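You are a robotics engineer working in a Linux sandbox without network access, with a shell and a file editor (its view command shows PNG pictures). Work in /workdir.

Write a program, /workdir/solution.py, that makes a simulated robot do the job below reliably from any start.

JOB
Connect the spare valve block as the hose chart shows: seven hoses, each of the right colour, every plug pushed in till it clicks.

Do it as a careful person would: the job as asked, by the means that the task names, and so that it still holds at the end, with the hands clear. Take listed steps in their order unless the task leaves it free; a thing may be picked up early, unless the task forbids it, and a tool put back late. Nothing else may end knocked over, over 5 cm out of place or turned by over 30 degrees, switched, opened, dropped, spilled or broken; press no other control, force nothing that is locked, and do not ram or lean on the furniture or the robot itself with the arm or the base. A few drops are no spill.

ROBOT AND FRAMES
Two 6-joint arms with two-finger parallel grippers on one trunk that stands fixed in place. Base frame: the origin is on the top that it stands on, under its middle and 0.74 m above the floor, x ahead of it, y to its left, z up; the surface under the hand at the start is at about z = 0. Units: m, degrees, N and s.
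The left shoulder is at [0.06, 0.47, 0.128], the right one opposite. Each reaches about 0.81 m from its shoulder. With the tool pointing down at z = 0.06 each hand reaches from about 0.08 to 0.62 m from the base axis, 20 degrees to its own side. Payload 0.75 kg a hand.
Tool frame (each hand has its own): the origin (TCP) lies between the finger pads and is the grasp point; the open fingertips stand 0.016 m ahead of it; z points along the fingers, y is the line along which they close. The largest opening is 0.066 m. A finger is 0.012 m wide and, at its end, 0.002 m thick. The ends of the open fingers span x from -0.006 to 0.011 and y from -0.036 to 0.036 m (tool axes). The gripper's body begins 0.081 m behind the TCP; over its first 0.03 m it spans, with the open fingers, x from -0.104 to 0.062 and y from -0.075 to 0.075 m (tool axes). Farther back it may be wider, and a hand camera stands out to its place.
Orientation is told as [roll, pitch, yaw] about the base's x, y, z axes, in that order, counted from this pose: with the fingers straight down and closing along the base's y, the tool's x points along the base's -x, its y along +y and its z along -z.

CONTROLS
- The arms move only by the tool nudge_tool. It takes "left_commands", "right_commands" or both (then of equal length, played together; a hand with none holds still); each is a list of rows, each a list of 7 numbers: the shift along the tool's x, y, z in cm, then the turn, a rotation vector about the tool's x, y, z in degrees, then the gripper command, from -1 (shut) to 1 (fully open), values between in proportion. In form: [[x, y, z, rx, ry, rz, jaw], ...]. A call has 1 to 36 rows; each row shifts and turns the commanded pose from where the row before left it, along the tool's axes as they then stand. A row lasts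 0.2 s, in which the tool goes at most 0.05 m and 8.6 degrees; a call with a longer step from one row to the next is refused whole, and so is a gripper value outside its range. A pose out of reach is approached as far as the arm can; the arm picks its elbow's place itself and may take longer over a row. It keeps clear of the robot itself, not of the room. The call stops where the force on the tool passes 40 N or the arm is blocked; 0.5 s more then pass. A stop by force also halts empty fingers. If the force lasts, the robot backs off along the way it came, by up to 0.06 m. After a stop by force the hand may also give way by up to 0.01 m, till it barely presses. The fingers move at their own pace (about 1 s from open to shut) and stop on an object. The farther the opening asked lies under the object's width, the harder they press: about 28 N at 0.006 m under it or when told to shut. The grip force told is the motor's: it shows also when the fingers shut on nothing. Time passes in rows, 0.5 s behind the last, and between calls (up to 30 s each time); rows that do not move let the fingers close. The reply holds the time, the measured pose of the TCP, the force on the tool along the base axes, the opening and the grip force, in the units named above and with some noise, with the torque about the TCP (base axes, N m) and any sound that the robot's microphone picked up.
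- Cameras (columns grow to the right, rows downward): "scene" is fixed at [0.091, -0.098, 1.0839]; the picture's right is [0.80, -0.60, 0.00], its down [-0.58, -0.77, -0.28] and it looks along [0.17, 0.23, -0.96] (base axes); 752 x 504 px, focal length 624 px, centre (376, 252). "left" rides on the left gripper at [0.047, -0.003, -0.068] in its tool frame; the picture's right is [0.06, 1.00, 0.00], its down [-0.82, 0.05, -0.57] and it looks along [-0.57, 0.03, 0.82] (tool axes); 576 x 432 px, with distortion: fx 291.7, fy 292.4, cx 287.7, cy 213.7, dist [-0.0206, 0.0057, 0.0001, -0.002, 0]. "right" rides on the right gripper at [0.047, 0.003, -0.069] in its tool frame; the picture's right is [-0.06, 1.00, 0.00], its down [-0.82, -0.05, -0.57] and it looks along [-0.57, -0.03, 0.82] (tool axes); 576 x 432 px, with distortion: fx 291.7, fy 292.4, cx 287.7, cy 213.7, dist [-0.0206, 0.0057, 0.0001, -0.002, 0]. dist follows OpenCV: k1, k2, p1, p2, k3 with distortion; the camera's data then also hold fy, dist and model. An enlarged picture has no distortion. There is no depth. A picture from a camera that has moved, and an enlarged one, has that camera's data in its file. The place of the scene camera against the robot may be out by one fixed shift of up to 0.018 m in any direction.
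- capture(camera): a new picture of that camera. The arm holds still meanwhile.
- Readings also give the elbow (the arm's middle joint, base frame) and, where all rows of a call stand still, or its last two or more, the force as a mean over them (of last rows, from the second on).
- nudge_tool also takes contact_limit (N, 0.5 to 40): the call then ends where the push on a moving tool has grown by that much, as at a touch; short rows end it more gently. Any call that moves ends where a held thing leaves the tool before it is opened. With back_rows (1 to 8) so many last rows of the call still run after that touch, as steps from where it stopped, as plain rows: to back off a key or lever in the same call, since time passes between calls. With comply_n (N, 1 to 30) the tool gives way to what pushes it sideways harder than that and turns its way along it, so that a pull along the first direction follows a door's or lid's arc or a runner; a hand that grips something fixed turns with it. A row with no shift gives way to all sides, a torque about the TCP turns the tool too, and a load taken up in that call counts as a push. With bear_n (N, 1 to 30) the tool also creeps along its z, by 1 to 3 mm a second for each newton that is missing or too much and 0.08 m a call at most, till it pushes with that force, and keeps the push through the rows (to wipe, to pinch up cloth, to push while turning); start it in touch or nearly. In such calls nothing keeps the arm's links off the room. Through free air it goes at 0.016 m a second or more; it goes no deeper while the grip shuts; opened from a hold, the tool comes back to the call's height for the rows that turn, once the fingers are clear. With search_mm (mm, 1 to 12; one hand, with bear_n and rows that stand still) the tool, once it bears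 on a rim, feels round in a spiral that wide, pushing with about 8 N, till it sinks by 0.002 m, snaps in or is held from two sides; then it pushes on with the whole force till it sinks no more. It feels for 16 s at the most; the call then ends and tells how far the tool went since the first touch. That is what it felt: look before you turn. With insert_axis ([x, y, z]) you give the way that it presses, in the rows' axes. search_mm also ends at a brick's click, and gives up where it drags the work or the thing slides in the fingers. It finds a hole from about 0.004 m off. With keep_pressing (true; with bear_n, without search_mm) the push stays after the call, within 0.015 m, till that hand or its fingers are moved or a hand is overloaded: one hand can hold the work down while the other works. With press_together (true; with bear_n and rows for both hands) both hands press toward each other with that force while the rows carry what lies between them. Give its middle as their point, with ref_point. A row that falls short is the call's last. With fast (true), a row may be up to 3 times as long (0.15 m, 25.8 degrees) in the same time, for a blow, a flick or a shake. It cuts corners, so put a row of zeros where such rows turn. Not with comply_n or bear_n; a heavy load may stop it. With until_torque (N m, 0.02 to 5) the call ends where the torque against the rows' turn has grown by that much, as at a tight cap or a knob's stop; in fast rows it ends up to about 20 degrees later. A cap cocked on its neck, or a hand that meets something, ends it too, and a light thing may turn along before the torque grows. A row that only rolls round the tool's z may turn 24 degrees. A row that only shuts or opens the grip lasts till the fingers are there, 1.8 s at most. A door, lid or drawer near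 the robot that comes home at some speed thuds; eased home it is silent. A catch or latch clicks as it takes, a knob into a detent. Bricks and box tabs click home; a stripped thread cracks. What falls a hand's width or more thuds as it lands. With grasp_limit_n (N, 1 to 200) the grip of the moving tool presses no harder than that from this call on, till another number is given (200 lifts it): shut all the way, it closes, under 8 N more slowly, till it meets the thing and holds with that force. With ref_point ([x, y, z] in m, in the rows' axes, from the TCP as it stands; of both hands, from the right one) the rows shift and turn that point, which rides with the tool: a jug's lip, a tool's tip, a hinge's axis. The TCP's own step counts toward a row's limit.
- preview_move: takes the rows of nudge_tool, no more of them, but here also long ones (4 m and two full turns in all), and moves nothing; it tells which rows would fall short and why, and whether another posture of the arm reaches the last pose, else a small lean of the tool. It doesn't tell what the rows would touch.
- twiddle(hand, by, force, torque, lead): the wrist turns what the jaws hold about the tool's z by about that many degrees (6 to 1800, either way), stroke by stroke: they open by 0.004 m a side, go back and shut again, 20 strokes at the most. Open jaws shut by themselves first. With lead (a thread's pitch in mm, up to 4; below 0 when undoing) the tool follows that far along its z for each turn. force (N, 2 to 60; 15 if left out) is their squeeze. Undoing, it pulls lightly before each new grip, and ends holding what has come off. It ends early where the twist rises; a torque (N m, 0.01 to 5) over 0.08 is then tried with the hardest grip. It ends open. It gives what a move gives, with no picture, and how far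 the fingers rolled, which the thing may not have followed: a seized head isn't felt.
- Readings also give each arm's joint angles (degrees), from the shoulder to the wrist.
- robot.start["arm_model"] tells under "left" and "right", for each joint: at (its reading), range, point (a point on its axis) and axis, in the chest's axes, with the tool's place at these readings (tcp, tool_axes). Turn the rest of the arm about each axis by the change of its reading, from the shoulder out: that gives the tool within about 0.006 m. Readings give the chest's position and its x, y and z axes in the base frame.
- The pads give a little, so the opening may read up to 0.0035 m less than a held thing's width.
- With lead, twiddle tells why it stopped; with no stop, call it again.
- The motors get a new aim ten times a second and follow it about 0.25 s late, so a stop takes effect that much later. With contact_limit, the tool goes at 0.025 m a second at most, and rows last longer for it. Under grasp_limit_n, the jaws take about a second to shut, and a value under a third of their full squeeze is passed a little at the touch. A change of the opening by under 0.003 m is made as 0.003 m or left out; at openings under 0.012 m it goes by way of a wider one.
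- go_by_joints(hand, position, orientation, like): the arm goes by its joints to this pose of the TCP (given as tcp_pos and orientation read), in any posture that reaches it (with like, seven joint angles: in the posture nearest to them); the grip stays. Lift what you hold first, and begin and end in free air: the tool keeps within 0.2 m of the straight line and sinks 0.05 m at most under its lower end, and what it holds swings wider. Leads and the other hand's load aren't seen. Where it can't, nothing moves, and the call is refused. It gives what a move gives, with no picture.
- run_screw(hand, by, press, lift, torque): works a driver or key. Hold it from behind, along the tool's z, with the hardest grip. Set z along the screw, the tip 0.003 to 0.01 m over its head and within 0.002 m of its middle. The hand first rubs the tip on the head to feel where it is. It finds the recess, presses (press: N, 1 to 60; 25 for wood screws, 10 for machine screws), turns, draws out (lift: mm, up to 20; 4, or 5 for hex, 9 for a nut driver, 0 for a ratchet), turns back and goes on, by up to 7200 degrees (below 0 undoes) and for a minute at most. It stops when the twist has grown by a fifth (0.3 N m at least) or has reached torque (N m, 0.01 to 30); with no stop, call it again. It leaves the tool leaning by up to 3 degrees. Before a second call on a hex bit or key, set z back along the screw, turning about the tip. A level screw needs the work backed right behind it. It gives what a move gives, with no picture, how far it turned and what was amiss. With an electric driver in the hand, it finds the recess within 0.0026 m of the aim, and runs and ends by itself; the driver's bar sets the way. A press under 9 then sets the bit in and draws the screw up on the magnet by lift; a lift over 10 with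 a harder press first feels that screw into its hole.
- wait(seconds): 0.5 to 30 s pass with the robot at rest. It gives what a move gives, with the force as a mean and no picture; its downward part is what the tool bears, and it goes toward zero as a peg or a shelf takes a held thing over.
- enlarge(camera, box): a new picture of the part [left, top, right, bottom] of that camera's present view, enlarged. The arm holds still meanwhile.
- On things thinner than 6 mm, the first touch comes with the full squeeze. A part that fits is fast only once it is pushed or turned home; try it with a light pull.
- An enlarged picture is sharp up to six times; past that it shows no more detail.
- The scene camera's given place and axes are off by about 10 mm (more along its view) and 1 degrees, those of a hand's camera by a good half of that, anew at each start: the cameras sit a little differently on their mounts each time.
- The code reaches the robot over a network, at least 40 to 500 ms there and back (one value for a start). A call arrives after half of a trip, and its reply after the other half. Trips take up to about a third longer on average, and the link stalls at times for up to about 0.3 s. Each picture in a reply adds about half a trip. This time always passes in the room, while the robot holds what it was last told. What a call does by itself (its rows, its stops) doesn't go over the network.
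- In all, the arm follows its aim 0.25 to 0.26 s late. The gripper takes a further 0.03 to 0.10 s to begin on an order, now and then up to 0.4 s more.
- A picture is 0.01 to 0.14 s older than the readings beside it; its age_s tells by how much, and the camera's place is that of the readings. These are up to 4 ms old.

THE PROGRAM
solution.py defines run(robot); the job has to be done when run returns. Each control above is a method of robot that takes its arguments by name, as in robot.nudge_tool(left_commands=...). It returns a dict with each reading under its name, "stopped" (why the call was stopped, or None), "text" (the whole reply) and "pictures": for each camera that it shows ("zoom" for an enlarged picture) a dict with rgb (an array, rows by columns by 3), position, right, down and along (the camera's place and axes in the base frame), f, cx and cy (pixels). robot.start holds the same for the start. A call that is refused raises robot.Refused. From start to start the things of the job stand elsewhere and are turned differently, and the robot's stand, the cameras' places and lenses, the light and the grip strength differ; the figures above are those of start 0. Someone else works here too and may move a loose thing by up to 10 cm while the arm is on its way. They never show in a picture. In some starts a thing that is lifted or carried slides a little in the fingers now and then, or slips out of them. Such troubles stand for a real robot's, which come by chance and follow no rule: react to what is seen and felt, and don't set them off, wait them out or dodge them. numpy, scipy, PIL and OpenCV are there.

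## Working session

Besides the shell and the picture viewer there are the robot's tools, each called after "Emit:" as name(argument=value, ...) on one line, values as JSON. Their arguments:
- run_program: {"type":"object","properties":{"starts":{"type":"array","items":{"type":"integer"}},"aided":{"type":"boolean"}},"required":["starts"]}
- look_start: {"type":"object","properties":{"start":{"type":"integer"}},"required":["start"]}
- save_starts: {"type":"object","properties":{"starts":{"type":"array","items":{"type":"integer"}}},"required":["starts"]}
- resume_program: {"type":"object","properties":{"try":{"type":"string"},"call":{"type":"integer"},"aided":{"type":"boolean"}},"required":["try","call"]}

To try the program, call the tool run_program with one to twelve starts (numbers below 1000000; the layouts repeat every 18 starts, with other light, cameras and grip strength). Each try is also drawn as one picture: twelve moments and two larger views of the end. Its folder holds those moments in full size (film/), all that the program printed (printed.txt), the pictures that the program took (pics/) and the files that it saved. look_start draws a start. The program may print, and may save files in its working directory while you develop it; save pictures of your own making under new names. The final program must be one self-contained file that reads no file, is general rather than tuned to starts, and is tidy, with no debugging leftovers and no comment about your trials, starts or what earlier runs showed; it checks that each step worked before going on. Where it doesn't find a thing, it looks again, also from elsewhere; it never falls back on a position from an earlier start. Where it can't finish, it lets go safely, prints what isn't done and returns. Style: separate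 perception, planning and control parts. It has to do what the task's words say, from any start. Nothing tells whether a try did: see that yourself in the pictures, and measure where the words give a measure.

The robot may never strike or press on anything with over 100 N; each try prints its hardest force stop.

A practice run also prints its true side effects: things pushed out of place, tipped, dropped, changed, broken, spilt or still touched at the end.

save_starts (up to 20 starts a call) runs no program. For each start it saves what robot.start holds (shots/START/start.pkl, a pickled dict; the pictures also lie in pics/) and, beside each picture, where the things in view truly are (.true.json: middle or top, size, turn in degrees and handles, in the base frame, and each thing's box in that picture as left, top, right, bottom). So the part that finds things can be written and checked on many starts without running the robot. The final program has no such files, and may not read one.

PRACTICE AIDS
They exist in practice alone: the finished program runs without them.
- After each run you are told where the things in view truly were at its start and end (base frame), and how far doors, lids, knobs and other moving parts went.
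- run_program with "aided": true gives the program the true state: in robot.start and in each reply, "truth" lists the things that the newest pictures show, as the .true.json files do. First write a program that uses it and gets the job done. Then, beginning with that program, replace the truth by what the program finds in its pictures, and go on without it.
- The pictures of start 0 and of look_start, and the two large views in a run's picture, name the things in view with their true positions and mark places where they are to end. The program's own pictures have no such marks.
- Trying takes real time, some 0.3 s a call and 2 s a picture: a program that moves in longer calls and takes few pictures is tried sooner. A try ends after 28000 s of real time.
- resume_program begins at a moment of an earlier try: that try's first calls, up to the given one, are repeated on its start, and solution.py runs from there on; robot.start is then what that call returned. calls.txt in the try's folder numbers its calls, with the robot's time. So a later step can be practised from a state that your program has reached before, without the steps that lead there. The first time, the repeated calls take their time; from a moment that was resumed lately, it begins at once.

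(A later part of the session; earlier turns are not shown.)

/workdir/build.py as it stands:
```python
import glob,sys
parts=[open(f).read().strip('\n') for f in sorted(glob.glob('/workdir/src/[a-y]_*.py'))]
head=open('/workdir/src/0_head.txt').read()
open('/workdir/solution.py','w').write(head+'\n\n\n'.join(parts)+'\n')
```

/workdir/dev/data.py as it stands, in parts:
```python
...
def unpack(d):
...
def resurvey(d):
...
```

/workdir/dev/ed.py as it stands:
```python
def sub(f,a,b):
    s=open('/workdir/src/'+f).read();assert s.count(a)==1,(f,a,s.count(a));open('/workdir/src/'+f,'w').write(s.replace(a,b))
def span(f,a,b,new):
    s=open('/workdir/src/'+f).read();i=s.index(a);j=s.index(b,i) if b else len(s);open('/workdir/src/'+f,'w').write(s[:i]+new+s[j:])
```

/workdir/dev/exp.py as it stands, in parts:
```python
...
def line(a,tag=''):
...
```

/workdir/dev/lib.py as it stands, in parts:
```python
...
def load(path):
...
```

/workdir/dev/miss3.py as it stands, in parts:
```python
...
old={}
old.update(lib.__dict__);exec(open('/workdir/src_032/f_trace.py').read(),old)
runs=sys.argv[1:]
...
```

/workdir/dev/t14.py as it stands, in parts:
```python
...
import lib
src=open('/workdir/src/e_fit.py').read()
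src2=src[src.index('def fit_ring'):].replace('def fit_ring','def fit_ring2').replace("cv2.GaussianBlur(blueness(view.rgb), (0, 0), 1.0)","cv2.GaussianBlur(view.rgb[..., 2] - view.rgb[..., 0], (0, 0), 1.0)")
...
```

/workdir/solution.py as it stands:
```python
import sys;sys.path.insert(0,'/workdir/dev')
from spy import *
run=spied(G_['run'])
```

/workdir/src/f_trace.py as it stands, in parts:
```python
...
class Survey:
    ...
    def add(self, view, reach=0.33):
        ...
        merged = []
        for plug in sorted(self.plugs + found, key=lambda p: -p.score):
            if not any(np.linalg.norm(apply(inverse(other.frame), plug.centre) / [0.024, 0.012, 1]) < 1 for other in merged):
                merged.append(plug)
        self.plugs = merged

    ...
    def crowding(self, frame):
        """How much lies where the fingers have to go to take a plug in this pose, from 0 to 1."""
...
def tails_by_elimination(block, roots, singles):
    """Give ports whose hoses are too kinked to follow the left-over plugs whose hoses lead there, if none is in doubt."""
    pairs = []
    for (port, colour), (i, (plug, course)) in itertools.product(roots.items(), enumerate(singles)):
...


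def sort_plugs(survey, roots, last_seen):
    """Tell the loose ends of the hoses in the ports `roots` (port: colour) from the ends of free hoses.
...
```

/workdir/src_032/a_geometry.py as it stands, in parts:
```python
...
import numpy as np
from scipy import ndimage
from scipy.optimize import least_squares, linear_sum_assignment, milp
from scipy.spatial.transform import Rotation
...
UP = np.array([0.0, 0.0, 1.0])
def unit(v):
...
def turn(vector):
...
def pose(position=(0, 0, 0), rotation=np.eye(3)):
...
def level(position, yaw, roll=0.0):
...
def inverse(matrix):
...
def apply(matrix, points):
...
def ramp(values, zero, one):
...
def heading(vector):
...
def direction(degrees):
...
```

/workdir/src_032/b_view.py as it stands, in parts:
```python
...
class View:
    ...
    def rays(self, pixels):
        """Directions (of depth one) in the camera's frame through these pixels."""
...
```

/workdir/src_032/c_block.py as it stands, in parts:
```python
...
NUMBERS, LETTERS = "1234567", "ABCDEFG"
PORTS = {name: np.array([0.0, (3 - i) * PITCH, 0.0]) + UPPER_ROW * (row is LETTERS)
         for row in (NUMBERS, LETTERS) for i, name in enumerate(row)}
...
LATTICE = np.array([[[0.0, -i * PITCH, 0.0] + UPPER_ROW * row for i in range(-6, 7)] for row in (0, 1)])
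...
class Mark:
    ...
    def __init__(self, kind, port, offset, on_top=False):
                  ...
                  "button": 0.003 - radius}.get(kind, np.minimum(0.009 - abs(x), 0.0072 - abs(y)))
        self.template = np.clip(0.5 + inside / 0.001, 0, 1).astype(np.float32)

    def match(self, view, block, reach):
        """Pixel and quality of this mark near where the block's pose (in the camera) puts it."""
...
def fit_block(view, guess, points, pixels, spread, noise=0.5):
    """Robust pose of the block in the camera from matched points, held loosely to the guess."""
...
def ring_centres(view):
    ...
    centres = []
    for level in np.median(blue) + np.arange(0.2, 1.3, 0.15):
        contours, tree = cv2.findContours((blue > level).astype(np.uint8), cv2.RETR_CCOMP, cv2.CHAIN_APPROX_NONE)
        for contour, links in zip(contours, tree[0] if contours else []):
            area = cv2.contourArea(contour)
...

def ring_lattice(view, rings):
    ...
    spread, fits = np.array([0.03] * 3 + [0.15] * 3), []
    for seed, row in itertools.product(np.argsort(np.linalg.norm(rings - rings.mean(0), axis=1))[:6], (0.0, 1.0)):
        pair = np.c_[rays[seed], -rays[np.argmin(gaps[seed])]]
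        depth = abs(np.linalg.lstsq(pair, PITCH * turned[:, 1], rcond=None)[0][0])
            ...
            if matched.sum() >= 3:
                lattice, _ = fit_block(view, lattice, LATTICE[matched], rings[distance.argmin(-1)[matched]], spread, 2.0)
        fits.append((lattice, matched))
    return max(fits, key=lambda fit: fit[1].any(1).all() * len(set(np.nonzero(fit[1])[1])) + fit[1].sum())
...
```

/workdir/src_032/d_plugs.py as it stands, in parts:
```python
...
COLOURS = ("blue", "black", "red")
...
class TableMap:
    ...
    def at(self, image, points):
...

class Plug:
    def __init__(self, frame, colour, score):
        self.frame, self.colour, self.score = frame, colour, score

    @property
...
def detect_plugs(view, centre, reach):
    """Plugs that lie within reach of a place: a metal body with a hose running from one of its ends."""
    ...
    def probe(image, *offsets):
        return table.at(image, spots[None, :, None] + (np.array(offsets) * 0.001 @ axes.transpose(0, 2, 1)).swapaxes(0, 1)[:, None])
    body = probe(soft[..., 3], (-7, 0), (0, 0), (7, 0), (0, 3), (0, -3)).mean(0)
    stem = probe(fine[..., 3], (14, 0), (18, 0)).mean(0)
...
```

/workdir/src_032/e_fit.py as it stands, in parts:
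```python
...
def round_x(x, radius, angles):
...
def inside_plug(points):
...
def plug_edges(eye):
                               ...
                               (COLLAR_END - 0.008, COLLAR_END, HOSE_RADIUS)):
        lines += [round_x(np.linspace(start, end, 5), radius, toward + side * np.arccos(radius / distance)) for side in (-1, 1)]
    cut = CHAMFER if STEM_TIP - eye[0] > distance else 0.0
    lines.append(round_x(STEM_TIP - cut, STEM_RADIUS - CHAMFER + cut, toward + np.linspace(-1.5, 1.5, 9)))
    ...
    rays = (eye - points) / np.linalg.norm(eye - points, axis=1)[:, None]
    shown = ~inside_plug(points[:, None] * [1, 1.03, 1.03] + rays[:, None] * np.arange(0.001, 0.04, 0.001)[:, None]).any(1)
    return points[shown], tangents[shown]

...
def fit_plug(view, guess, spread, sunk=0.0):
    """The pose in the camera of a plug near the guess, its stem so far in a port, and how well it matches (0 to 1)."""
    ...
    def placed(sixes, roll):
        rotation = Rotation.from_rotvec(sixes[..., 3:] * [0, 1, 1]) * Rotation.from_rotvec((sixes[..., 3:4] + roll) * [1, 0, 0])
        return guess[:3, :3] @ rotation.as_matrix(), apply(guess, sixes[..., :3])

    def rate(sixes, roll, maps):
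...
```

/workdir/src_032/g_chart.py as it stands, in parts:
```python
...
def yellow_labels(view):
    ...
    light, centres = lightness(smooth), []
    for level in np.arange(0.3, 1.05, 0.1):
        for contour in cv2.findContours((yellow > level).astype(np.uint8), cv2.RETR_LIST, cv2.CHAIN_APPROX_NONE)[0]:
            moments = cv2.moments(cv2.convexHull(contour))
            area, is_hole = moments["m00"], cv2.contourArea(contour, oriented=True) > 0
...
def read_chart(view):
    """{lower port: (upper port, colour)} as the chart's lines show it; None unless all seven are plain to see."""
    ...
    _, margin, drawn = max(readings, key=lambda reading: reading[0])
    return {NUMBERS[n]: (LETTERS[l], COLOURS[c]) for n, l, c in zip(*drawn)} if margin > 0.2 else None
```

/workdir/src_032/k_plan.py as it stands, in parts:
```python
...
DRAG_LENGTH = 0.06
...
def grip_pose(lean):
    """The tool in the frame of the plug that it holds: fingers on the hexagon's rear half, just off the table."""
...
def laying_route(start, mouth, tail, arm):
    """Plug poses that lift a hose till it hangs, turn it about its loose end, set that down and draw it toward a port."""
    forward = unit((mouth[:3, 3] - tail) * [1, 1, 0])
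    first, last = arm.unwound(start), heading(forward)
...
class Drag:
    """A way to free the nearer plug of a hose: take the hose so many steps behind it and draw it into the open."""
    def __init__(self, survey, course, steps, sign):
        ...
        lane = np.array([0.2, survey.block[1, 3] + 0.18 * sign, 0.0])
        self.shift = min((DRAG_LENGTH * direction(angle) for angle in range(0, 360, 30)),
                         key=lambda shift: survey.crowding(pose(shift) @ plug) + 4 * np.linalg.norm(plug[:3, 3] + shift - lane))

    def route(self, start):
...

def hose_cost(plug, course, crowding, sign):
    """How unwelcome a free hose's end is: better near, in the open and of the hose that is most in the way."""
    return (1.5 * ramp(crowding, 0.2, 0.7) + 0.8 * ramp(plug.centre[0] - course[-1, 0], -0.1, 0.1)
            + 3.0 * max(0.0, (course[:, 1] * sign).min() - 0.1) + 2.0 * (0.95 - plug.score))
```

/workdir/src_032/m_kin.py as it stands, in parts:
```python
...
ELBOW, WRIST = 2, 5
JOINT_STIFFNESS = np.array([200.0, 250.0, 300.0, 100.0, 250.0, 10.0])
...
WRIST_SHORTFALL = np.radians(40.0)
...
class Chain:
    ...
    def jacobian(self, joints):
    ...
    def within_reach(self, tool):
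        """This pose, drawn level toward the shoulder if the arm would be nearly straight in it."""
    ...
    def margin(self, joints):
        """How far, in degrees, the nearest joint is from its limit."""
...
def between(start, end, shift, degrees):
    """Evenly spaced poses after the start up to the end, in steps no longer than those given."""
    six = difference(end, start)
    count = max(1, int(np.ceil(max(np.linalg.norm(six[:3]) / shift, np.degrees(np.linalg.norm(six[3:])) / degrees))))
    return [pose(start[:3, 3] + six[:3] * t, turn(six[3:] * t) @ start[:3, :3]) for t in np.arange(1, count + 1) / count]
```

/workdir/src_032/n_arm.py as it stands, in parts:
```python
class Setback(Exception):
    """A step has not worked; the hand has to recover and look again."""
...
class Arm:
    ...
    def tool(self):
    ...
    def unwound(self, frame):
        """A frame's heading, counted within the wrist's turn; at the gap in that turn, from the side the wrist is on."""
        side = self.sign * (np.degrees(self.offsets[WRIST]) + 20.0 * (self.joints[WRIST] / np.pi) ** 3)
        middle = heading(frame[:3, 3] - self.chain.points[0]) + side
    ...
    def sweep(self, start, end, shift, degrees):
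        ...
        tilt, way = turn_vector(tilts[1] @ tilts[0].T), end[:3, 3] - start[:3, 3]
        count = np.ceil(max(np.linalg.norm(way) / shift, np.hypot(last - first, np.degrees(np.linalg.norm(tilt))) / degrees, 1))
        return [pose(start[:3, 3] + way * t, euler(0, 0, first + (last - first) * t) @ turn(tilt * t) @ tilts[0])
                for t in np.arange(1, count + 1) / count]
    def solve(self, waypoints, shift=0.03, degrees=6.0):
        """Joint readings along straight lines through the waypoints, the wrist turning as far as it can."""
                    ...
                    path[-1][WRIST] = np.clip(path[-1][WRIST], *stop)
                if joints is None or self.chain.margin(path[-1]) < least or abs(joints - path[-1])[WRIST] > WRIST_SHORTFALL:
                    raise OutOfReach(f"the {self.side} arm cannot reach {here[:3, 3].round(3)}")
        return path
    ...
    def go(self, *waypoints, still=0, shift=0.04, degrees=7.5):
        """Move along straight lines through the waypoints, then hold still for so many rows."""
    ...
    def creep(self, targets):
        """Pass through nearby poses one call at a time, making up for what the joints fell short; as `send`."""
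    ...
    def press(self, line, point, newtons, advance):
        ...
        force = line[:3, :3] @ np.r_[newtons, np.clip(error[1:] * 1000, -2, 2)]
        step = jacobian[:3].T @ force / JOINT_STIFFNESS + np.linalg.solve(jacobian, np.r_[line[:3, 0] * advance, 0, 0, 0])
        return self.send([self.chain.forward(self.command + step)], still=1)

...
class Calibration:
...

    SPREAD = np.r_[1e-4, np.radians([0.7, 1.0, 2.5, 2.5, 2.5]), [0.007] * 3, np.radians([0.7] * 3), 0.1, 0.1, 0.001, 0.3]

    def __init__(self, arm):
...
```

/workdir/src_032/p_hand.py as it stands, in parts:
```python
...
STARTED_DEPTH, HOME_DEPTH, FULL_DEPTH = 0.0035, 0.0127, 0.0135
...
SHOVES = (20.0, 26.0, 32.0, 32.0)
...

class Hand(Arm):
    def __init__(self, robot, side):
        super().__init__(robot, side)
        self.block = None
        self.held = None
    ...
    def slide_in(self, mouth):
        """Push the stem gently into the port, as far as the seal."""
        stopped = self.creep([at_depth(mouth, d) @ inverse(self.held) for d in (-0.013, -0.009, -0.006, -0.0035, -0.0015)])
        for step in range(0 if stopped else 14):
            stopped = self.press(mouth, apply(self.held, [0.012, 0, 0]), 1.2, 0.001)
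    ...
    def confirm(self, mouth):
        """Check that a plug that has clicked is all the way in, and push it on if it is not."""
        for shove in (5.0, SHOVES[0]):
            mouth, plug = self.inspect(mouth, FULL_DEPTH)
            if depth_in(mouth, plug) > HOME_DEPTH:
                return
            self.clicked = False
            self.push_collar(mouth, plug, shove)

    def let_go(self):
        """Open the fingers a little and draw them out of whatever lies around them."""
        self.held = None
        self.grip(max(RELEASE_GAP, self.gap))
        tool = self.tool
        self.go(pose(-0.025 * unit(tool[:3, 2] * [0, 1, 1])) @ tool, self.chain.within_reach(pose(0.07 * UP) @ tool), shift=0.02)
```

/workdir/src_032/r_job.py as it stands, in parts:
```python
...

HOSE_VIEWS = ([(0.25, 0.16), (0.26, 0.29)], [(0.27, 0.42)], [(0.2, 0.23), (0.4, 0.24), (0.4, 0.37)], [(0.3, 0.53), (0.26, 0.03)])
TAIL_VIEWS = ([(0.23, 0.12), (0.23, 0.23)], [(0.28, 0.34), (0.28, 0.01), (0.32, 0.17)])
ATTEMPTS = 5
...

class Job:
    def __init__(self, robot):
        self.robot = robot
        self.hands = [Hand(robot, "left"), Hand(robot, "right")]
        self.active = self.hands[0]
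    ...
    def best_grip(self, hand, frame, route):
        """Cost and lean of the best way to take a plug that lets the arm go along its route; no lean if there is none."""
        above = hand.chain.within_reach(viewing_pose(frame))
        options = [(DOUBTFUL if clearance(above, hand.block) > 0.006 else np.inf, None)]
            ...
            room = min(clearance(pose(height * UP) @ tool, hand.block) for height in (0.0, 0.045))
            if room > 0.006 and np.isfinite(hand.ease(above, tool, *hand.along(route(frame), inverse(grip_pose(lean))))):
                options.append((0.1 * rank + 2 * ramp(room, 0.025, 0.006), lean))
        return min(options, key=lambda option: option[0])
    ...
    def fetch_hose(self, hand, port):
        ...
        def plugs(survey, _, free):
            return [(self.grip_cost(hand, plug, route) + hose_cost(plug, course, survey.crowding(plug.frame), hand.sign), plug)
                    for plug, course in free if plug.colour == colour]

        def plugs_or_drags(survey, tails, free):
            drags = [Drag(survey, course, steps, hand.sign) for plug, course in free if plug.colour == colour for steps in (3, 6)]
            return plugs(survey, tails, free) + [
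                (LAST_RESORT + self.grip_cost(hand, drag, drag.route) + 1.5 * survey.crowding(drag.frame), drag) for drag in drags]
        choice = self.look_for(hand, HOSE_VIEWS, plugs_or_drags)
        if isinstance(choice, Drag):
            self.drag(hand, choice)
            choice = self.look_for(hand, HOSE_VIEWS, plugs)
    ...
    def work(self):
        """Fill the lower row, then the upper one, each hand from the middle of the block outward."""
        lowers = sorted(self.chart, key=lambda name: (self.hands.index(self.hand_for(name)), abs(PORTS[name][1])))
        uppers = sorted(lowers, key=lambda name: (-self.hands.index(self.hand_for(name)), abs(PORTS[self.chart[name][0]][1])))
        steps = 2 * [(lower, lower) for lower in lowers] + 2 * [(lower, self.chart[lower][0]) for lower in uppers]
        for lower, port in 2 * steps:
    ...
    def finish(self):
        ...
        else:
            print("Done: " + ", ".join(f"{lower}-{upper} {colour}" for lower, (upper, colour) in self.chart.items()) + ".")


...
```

```bash
cd /workdir && cp -r src src_038b && cd dev && python - <<'EOF'
from ed import *
sub('a_geometry.py','from scipy import ndimage\n','')
# c_block
sub('c_block.py','''    for seed, row in itertools.product(np.argsort(np.linalg.norm(rings - rings.mean(0), axis=1))[:6], (0.0, 1.0)):
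''','''    central = np.argsort(np.linalg.norm(rings - rings.mean(0), axis=1))[:6]
    for seed, row in itertools.product(central, (0.0, 1.0)):
''')
sub('c_block.py','''                lattice, _ = fit_block(view, lattice, LATTICE[matched], rings[distance.argmin(-1)[matched]], spread, 2.0)
''','''                nearest = rings[distance.argmin(-1)[matched]]
                lattice, _ = fit_block(view, lattice, LATTICE[matched], nearest, spread, 2.0)
''')
sub('c_block.py','''        self.template = np.clip(0.5 + inside / 0.001, 0, 1).astype(np.float32)
''','''        self.template = np.clip(0.5 + inside / 0.001, 0, 1).astype(np.float32)
''')
sub('c_block.py','''    for level in np.median(blue) + np.arange(0.2, 1.3, 0.15):
        contours, tree = cv2.findContours((blue > level).astype(np.uint8), cv2.RETR_CCOMP, cv2.CHAIN_APPROX_NONE)
''','''    for threshold in np.median(blue) + np.arange(0.2, 1.3, 0.15):
        contours, tree = cv2.findContours((blue > threshold).astype(np.uint8), cv2.RETR_CCOMP, cv2.CHAIN_APPROX_NONE)
''')
sub('g_chart.py','''    for level in np.arange(0.3, 1.05, 0.1):
        for contour in cv2.findContours((yellow > level).astype(np.uint8), cv2.RETR_LIST, cv2.CHAIN_APPROX_NONE)[0]:
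''','''    for threshold in np.arange(0.3, 1.05, 0.1):
        for contour in cv2.findContours((yellow > threshold).astype(np.uint8), cv2.RETR_LIST, cv2.CHAIN_APPROX_NONE)[0]:
''')
sub('g_chart.py','''    return {NUMBERS[n]: (LETTERS[l], COLOURS[c]) for n, l, c in zip(*drawn)} if margin > 0.2 else None
''','''    if margin <= 0.2:
        return None
    return {NUMBERS[number]: (LETTERS[letter], COLOURS[colour]) for number, letter, colour in zip(*drawn)}
''')
sub('d_plugs.py','''        return table.at(image, spots[None, :, None] + (np.array(offsets) * 0.001 @ axes.transpose(0, 2, 1)).swapaxes(0, 1)[:, None])
''','''        """The image's values at these offsets (mm, in a plug's frame), by offset, spot and heading."""
        turned = (np.array(offsets) * 0.001 @ axes.transpose(0, 2, 1)).swapaxes(0, 1)
        return table.at(image, spots[None, :, None] + turned[:, None])
''')
sub('d_plugs.py','''class Plug:
    def __init__''','''class Plug:
    """A plug seen on the table, with the colour of its hose and how surely it was seen (0 to 1)."""

    def __init__''')
sub('e_fit.py','''        lines += [round_x(np.linspace(start, end, 5), radius, toward + side * np.arccos(radius / distance)) for side in (-1, 1)]
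''','''        grazing = np.arccos(radius / distance)
        lines += [round_x(np.linspace(start, end, 5), radius, toward + side * grazing) for side in (-1, 1)]
''')
sub('e_fit.py','''    shown = ~inside_plug(points[:, None] * [1, 1.03, 1.03] + rays[:, None] * np.arange(0.001, 0.04, 0.001)[:, None]).any(1)
''','''    sight_lines = points[:, None] * [1, 1.03, 1.03] + rays[:, None] * np.arange(0.001, 0.04, 0.001)[:, None]
    shown = ~inside_plug(sight_lines).any(1)
''')
sub('e_fit.py','''        rotation = Rotation.from_rotvec(sixes[..., 3:] * [0, 1, 1]) * Rotation.from_rotvec((sixes[..., 3:4] + roll) * [1, 0, 0])
        return guess[:3, :3] @ rotation.as_matrix(), apply(guess, sixes[..., :3])
''','''        tilt = Rotation.from_rotvec(sixes[..., 3:] * [0, 1, 1])
        spin = Rotation.from_rotvec((sixes[..., 3:4] + roll) * [1, 0, 0])
        return guess[:3, :3] @ (tilt * spin).as_matrix(), apply(guess, sixes[..., :3])
''')
sub('f_trace.py','''            if not any(np.linalg.norm(apply(inverse(other.frame), plug.centre) / [0.024, 0.012, 1]) < 1 for other in merged):
''','''            offsets = [apply(inverse(other.frame), plug.centre) for other in merged]
            if not any(np.linalg.norm(offset / [0.024, 0.012, 1]) < 1 for offset in offsets):
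''')
sub('f_trace.py','''    """Give ports whose hoses are too kinked to follow the left-over plugs whose hoses lead there, if none is in doubt."""
''','''    """Match left-over plugs to the ports whose hoses are too kinked to follow, where that leaves no doubt."""
''')
sub('k_plan.py','''    """Plug poses that lift a hose till it hangs, turn it about its loose end, set that down and draw it toward a port."""
''','''    """Plug poses that lift a hose till it hangs, turn it about its loose end, set that down and draw it to a port."""
''')
sub('k_plan.py','''        self.shift = min((DRAG_LENGTH * direction(angle) for angle in range(0, 360, 30)),
                         key=lambda shift: survey.crowding(pose(shift) @ plug) + 4 * np.linalg.norm(plug[:3, 3] + shift - lane))
''','''
        def cost(shift):
            return survey.crowding(pose(shift) @ plug) + 4 * np.linalg.norm(plug[:3, 3] + shift - lane)
        self.shift = min((DRAG_LENGTH * direction(angle) for angle in range(0, 360, 30)), key=cost)
''')
sub('m_kin.py','''    count = max(1, int(np.ceil(max(np.linalg.norm(six[:3]) / shift, np.degrees(np.linalg.norm(six[3:])) / degrees))))
    return [pose(start[:3, 3] + six[:3] * t, turn(six[3:] * t) @ start[:3, :3]) for t in np.arange(1, count + 1) / count]
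''','''    count = np.ceil(max(np.linalg.norm(six[:3]) / shift, np.degrees(np.linalg.norm(six[3:])) / degrees, 1))
    return [pose(start[:3, 3] + six[:3] * t, turn(six[3:] * t) @ start[:3, :3])
            for t in np.arange(1, count + 1) / count]
''')
sub('n_arm.py','''        """A frame's heading, counted within the wrist's turn; at the gap in that turn, from the side the wrist is on."""
''','''        """A frame's heading, counted within the wrist's turn; at the gap in that turn, from the wrist's side of it."""
''')
sub('n_arm.py','''        count = np.ceil(max(np.linalg.norm(way) / shift, np.hypot(last - first, np.degrees(np.linalg.norm(tilt))) / degrees, 1))
''','''        angle = np.hypot(last - first, np.degrees(np.linalg.norm(tilt)))
        count = np.ceil(max(np.linalg.norm(way) / shift, angle / degrees, 1))
''')
sub('n_arm.py','''                if joints is None or self.chain.margin(path[-1]) < least or abs(joints - path[-1])[WRIST] > WRIST_SHORTFALL:
''','''                if (joints is None or self.chain.margin(path[-1]) < least
                        or abs(joints - path[-1])[WRIST] > WRIST_SHORTFALL):
''')
sub('n_arm.py','''        step = jacobian[:3].T @ force / JOINT_STIFFNESS + np.linalg.solve(jacobian, np.r_[line[:3, 0] * advance, 0, 0, 0])
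''','''        ahead = np.linalg.solve(jacobian, np.r_[line[:3, 0] * advance, 0, 0, 0])
        step = jacobian[:3].T @ force / JOINT_STIFFNESS + ahead
''')
sub('n_arm.py','''    SPREAD = np.r_[1e-4, np.radians([0.7, 1.0, 2.5, 2.5, 2.5]), [0.007] * 3, np.radians([0.7] * 3), 0.1, 0.1, 0.001, 0.3]
''','''    SPREAD = np.r_[1e-4, np.radians([0.7, 1.0, 2.5, 2.5, 2.5]),  # joint offsets
                   [0.007] * 3, np.radians([0.7] * 3),           # the mount's shift and turn
                   0.1, 0.1, 0.001, 0.3]                         # the block's shift and heading
''')
sub('p_hand.py','''        stopped = self.creep([at_depth(mouth, d) @ inverse(self.held) for d in (-0.013, -0.009, -0.006, -0.0035, -0.0015)])
''','''        depths = (-0.013, -0.009, -0.006, -0.0035, -0.0015)
        stopped = self.creep([at_depth(mouth, depth) @ inverse(self.held) for depth in depths])
''')
sub('p_hand.py','''        self.go(pose(-0.025 * unit(tool[:3, 2] * [0, 1, 1])) @ tool, self.chain.within_reach(pose(0.07 * UP) @ tool), shift=0.02)
''','''        drawn = pose(-0.025 * unit(tool[:3, 2] * [0, 1, 1])) @ tool
        self.go(drawn, self.chain.within_reach(pose(0.07 * UP) @ tool), shift=0.02)
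''')
sub('p_hand.py','''class Hand(Arm):
    def''','''class Hand(Arm):
    """An arm that knows where the block is (`block`) and how a plug sits in its fingers (`held`)."""

    def''')
sub('p_hand.py','''        for shove in (5.0, SHOVES[0]):
            mouth, plug = self.inspect(mouth, FULL_DEPTH)
            if depth_in(mouth, plug) > HOME_DEPTH:
                return
            self.clicked = False
            self.push_collar(mouth, plug, shove)
''','''        mouth, plug = self.inspect(mouth, FULL_DEPTH)
        for shove in (5.0, SHOVES[0]):
            if depth_in(mouth, plug) <= HOME_DEPTH:
                self.clicked = False
                self.push_collar(mouth, plug, shove)
                mouth, plug = self.inspect(mouth, FULL_DEPTH)
        if depth_in(mouth, plug) <= HOME_DEPTH:
            raise Setback("the plug has clicked and goes no deeper, but it is not seen at its full depth")
''')
sub('r_job.py','''HOSE_VIEWS = ([(0.25, 0.16), (0.26, 0.29)], [(0.27, 0.42)], [(0.2, 0.23), (0.4, 0.24), (0.4, 0.37)], [(0.3, 0.53), (0.26, 0.03)])
''','''# Places to survey the table from, in groups; a later group is used only if the earlier ones leave no good choice.
HOSE_VIEWS = ([(0.25, 0.16), (0.26, 0.29)], [(0.27, 0.42)], [(0.2, 0.23), (0.4, 0.24), (0.4, 0.37)],
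              [(0.3, 0.53), (0.26, 0.03)])
''')
sub('r_job.py','''class Job:
    def''','''class Job:
    """The order of the work, and what is known of the ports: which plugs are home and which only started."""

    def''')
sub('r_job.py','''        """Cost and lean of the best way to take a plug that lets the arm go along its route; no lean if there is none."""
''','''        """Cost and lean of the best grip on a plug that lets the arm go along its route; no lean if there is none."""
''')
sub('r_job.py','''            if room > 0.006 and np.isfinite(hand.ease(above, tool, *hand.along(route(frame), inverse(grip_pose(lean))))):
''','''            carried = hand.along(route(frame), inverse(grip_pose(lean)))
            if room > 0.006 and np.isfinite(hand.ease(above, tool, *carried)):
''')
sub('r_job.py','''            return [(self.grip_cost(hand, plug, route) + hose_cost(plug, course, survey.crowding(plug.frame), hand.sign), plug)
                    for plug, course in free if plug.colour == colour]
''','''            return [(self.grip_cost(hand, plug, route) + hose_cost(survey, plug, course, hand.sign), plug)
                    for plug, course in free if plug.colour == colour]
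''')
sub('k_plan.py','''def hose_cost(plug, course, crowding, sign):''','''def hose_cost(survey, plug, course, sign):''')
sub('k_plan.py','''    return (1.5 * ramp(crowding, 0.2, 0.7) + 0.8''','''    return (1.5 * ramp(survey.crowding(plug.frame), 0.2, 0.7) + 0.8''')
sub('r_job.py','''            drags = [Drag(survey, course, steps, hand.sign) for plug, course in free if plug.colour == colour for steps in (3, 6)]
            return plugs(survey, tails, free) + [
                (LAST_RESORT + self.grip_cost(hand, drag, drag.route) + 1.5 * survey.crowding(drag.frame), drag) for drag in drags]
''','''            drags = [Drag(survey, course, steps, hand.sign)
                     for plug, course in free if plug.colour == colour for steps in (3, 6)]
            return plugs(survey, tails, free) + [
                (LAST_RESORT + self.grip_cost(hand, drag, drag.route) + 1.5 * survey.crowding(drag.frame), drag)
                for drag in drags]
''')
sub('r_job.py','''        lowers = sorted(self.chart, key=lambda name: (self.hands.index(self.hand_for(name)), abs(PORTS[name][1])))
        uppers = sorted(lowers, key=lambda name: (-self.hands.index(self.hand_for(name)), abs(PORTS[self.chart[name][0]][1])))
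''','''        lowers = sorted(self.chart, key=lambda name: (-self.hand_for(name).sign, abs(PORTS[name][1])))
        uppers = sorted(lowers, key=lambda name: (self.hand_for(name).sign, abs(PORTS[self.chart[name][0]][1])))
''')
sub('r_job.py','''            print("Done: " + ", ".join(f"{lower}-{upper} {colour}" for lower, (upper, colour) in self.chart.items()) + ".")
''','''            hoses = [f"{lower}-{upper} {colour}" for lower, (upper, colour) in self.chart.items()]
            print("Done: " + ", ".join(hoses) + ".")
''')
EOF
cd /workdir && awk 'length>120{print FILENAME":"FNR": "length": "$0}' src/*
```

```text
src/c_block.py:108: 121:     """The best fit of two overlong rows of ports to these rings: its pose in the camera and which of its ports match."""
```

```bash
cd /workdir/dev && python - <<'EOF'
from ed import *
sub('c_block.py','its pose in the camera and which of its ports match."""','its pose in the camera and the ports that match."""')
EOF
cd /workdir && cp solution.py /tmp/driver_last.py && python build.py && python -c "
import ast,builtins,sys
src=open('/workdir/solution.py').read();t=ast.parse(src)
import symtable
top=symtable.symtable(src,'s','exec');G={s.get_name() for s in top.get_symbols() if s.is_assigned() or s.is_imported() or s.is_namespace()}|set(dir(builtins))
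def walk(t):
    for s in t.get_symbols():
        if s.is_global() and s.is_referenced() and s.get_name() not in G: print('undefined',t.get_name(),s.get_name())
        if t.get_type()=='function' and s.is_local() and s.is_assigned() and not s.is_referenced() and not s.get_name().startswith('_') and not any(s.get_name() in [x.get_name() for x in c.get_symbols()] for c in t.get_children()): print('unused local',t.get_name(),s.get_name())
    for c in t.get_children(): walk(c)
walk(top)
sys.path.insert(0,'/workdir');import solution;print('ok',len(src.split(chr(10))))
" && grep -n -i -E "open\(|pickle|truth|debug|start [0-9]|trial" solution.py; head -20 solution.py; grep -n "^# [A-Z]" solution.py
```

```text
unused local plug_edges hexagon
unused local plug_edges start
unused local plug_edges end
unused local plug_edges grazing
unused local __init__ angle
unused local _misfit mount
unused local _misfit block
unused local _misfit weights
ok 1760
"""Connects the valve block as its hose chart shows.

Each hand finds the block, calibrates itself against it and serves its own side. Every hose is first plugged into its
lower port and laid out on the table; then its loose end is brought round to the upper port. A plug is lined up with
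its port by close pictures, slid in, and pushed by its collar till it clicks.
"""

import itertools

import cv2
import numpy as np
from scipy.optimize import least_squares, linear_sum_assignment, milp
from scipy.spatial.transform import Rotation

# ----------------------------------------------------------------------------
# Geometry
# ----------------------------------------------------------------------------

TOOL_DOWN = np.diag([-1.0, 1.0, -1.0])
UP = np.array([0.0, 0.0, 1.0])
16:# Geometry
93:# Perception: pictures
193:# Perception: the valve block
194:# Its frame: origin in the mouth of port 4, x into the ports, y to the left, z up.
336:# Perception: plugs and hoses on the table
337:# A plug's frame: origin in the middle of its hexagon, x toward the tip of its stem.
440:# Perception: a plug's exact pose, from its edges in a close picture
612:# Perception: following hoses across several pictures
764:# Perception: the hose chart
765:# Its measures are in letter spacings: the letters stand in a level row, the numbers in a row below them.
844:# Planning
950:# Control: one arm
1258:# Control: what one hand does with a plug
1268:# Tool position, roll, pitch and yaw for the left hand: in the base frame for the search, else in the block's.
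1539:# The job
1542:# Places to survey the table from, in groups; a later group is used only if the earlier ones leave no good choice.
```

```bash
cd /workdir/dev && cat > regress.py <<'EOF'
from data import *
old={};exec('\n'.join(open(f).read() for f in sorted(glob.glob('/workdir/src_032/[a-y]_*.py'))),old)
D=pickle.load(open('/workdir/runs/038_start33/data.pkl','rb'))
n=0
for d in D:
    if d['tag']=='fit' and n<4:
        v=unpack(d['v']);a=fit_plug(v,d['guess'],d['spread'],d['sunk']);b=old['fit_plug'](v,d['guess'],d['spread'],d['sunk']);print(abs(a[0]-b[0]).max(),a[1]-b[1]);n+=1
    if d['tag']=='chart': print(read_chart(unpack(d['v'])))
d=[d for d in D if d['tag']=='survey'][0];S=resurvey(d);v=S.views[0]
print([round(p.score,3) for p in detect_plugs(v,v.camera[:3,3],0.3)],[round(p.score,3) for p in old['detect_plugs'](v,v.camera[:3,3],0.3)])
t,f=sort_plugs(S,d['roots'],{});print([round(hose_cost(S,p,c,1),2) for p,c in f],[round(old['hose_cost'](p,c,S.crowding(p.frame),1),2) for p,c in f])
print(Drag(S,f[0][1],3,1).shift,old['Drag'](S,f[0][1],3,1).shift)
A=pose([0,0,0]);B=level([0.1,0.02,0],40);print(len(between(A,B,.048,8.4)),len(old['between'](A,B,.048,8.4)),len(between(A,A,.048,8.4)))
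EOF
python regress.py
```

```text
{'1': ('C', 'blue'), '2': ('A', 'blue'), '3': ('D', 'blue'), '4': ('B', 'blue'), '5': ('G', 'black'), '6': ('E', 'black'), '7': ('F', 'red')}
0.0 0.0
0.0 0.0
0.0 0.0
0.0 0.0
[0.914] [0.914]
[np.float64(0.12), np.float64(0.49), np.float64(0.24), np.float64(1.0), np.float64(1.09), np.float64(0.1)] [np.float64(0.12), np.float64(0.49), np.float64(0.24), np.float64(1.0), np.float64(1.09), np.float64(0.1)]
[-0.03   0.052  0.   ] [-0.03   0.052  0.   ]
5 5 1
```

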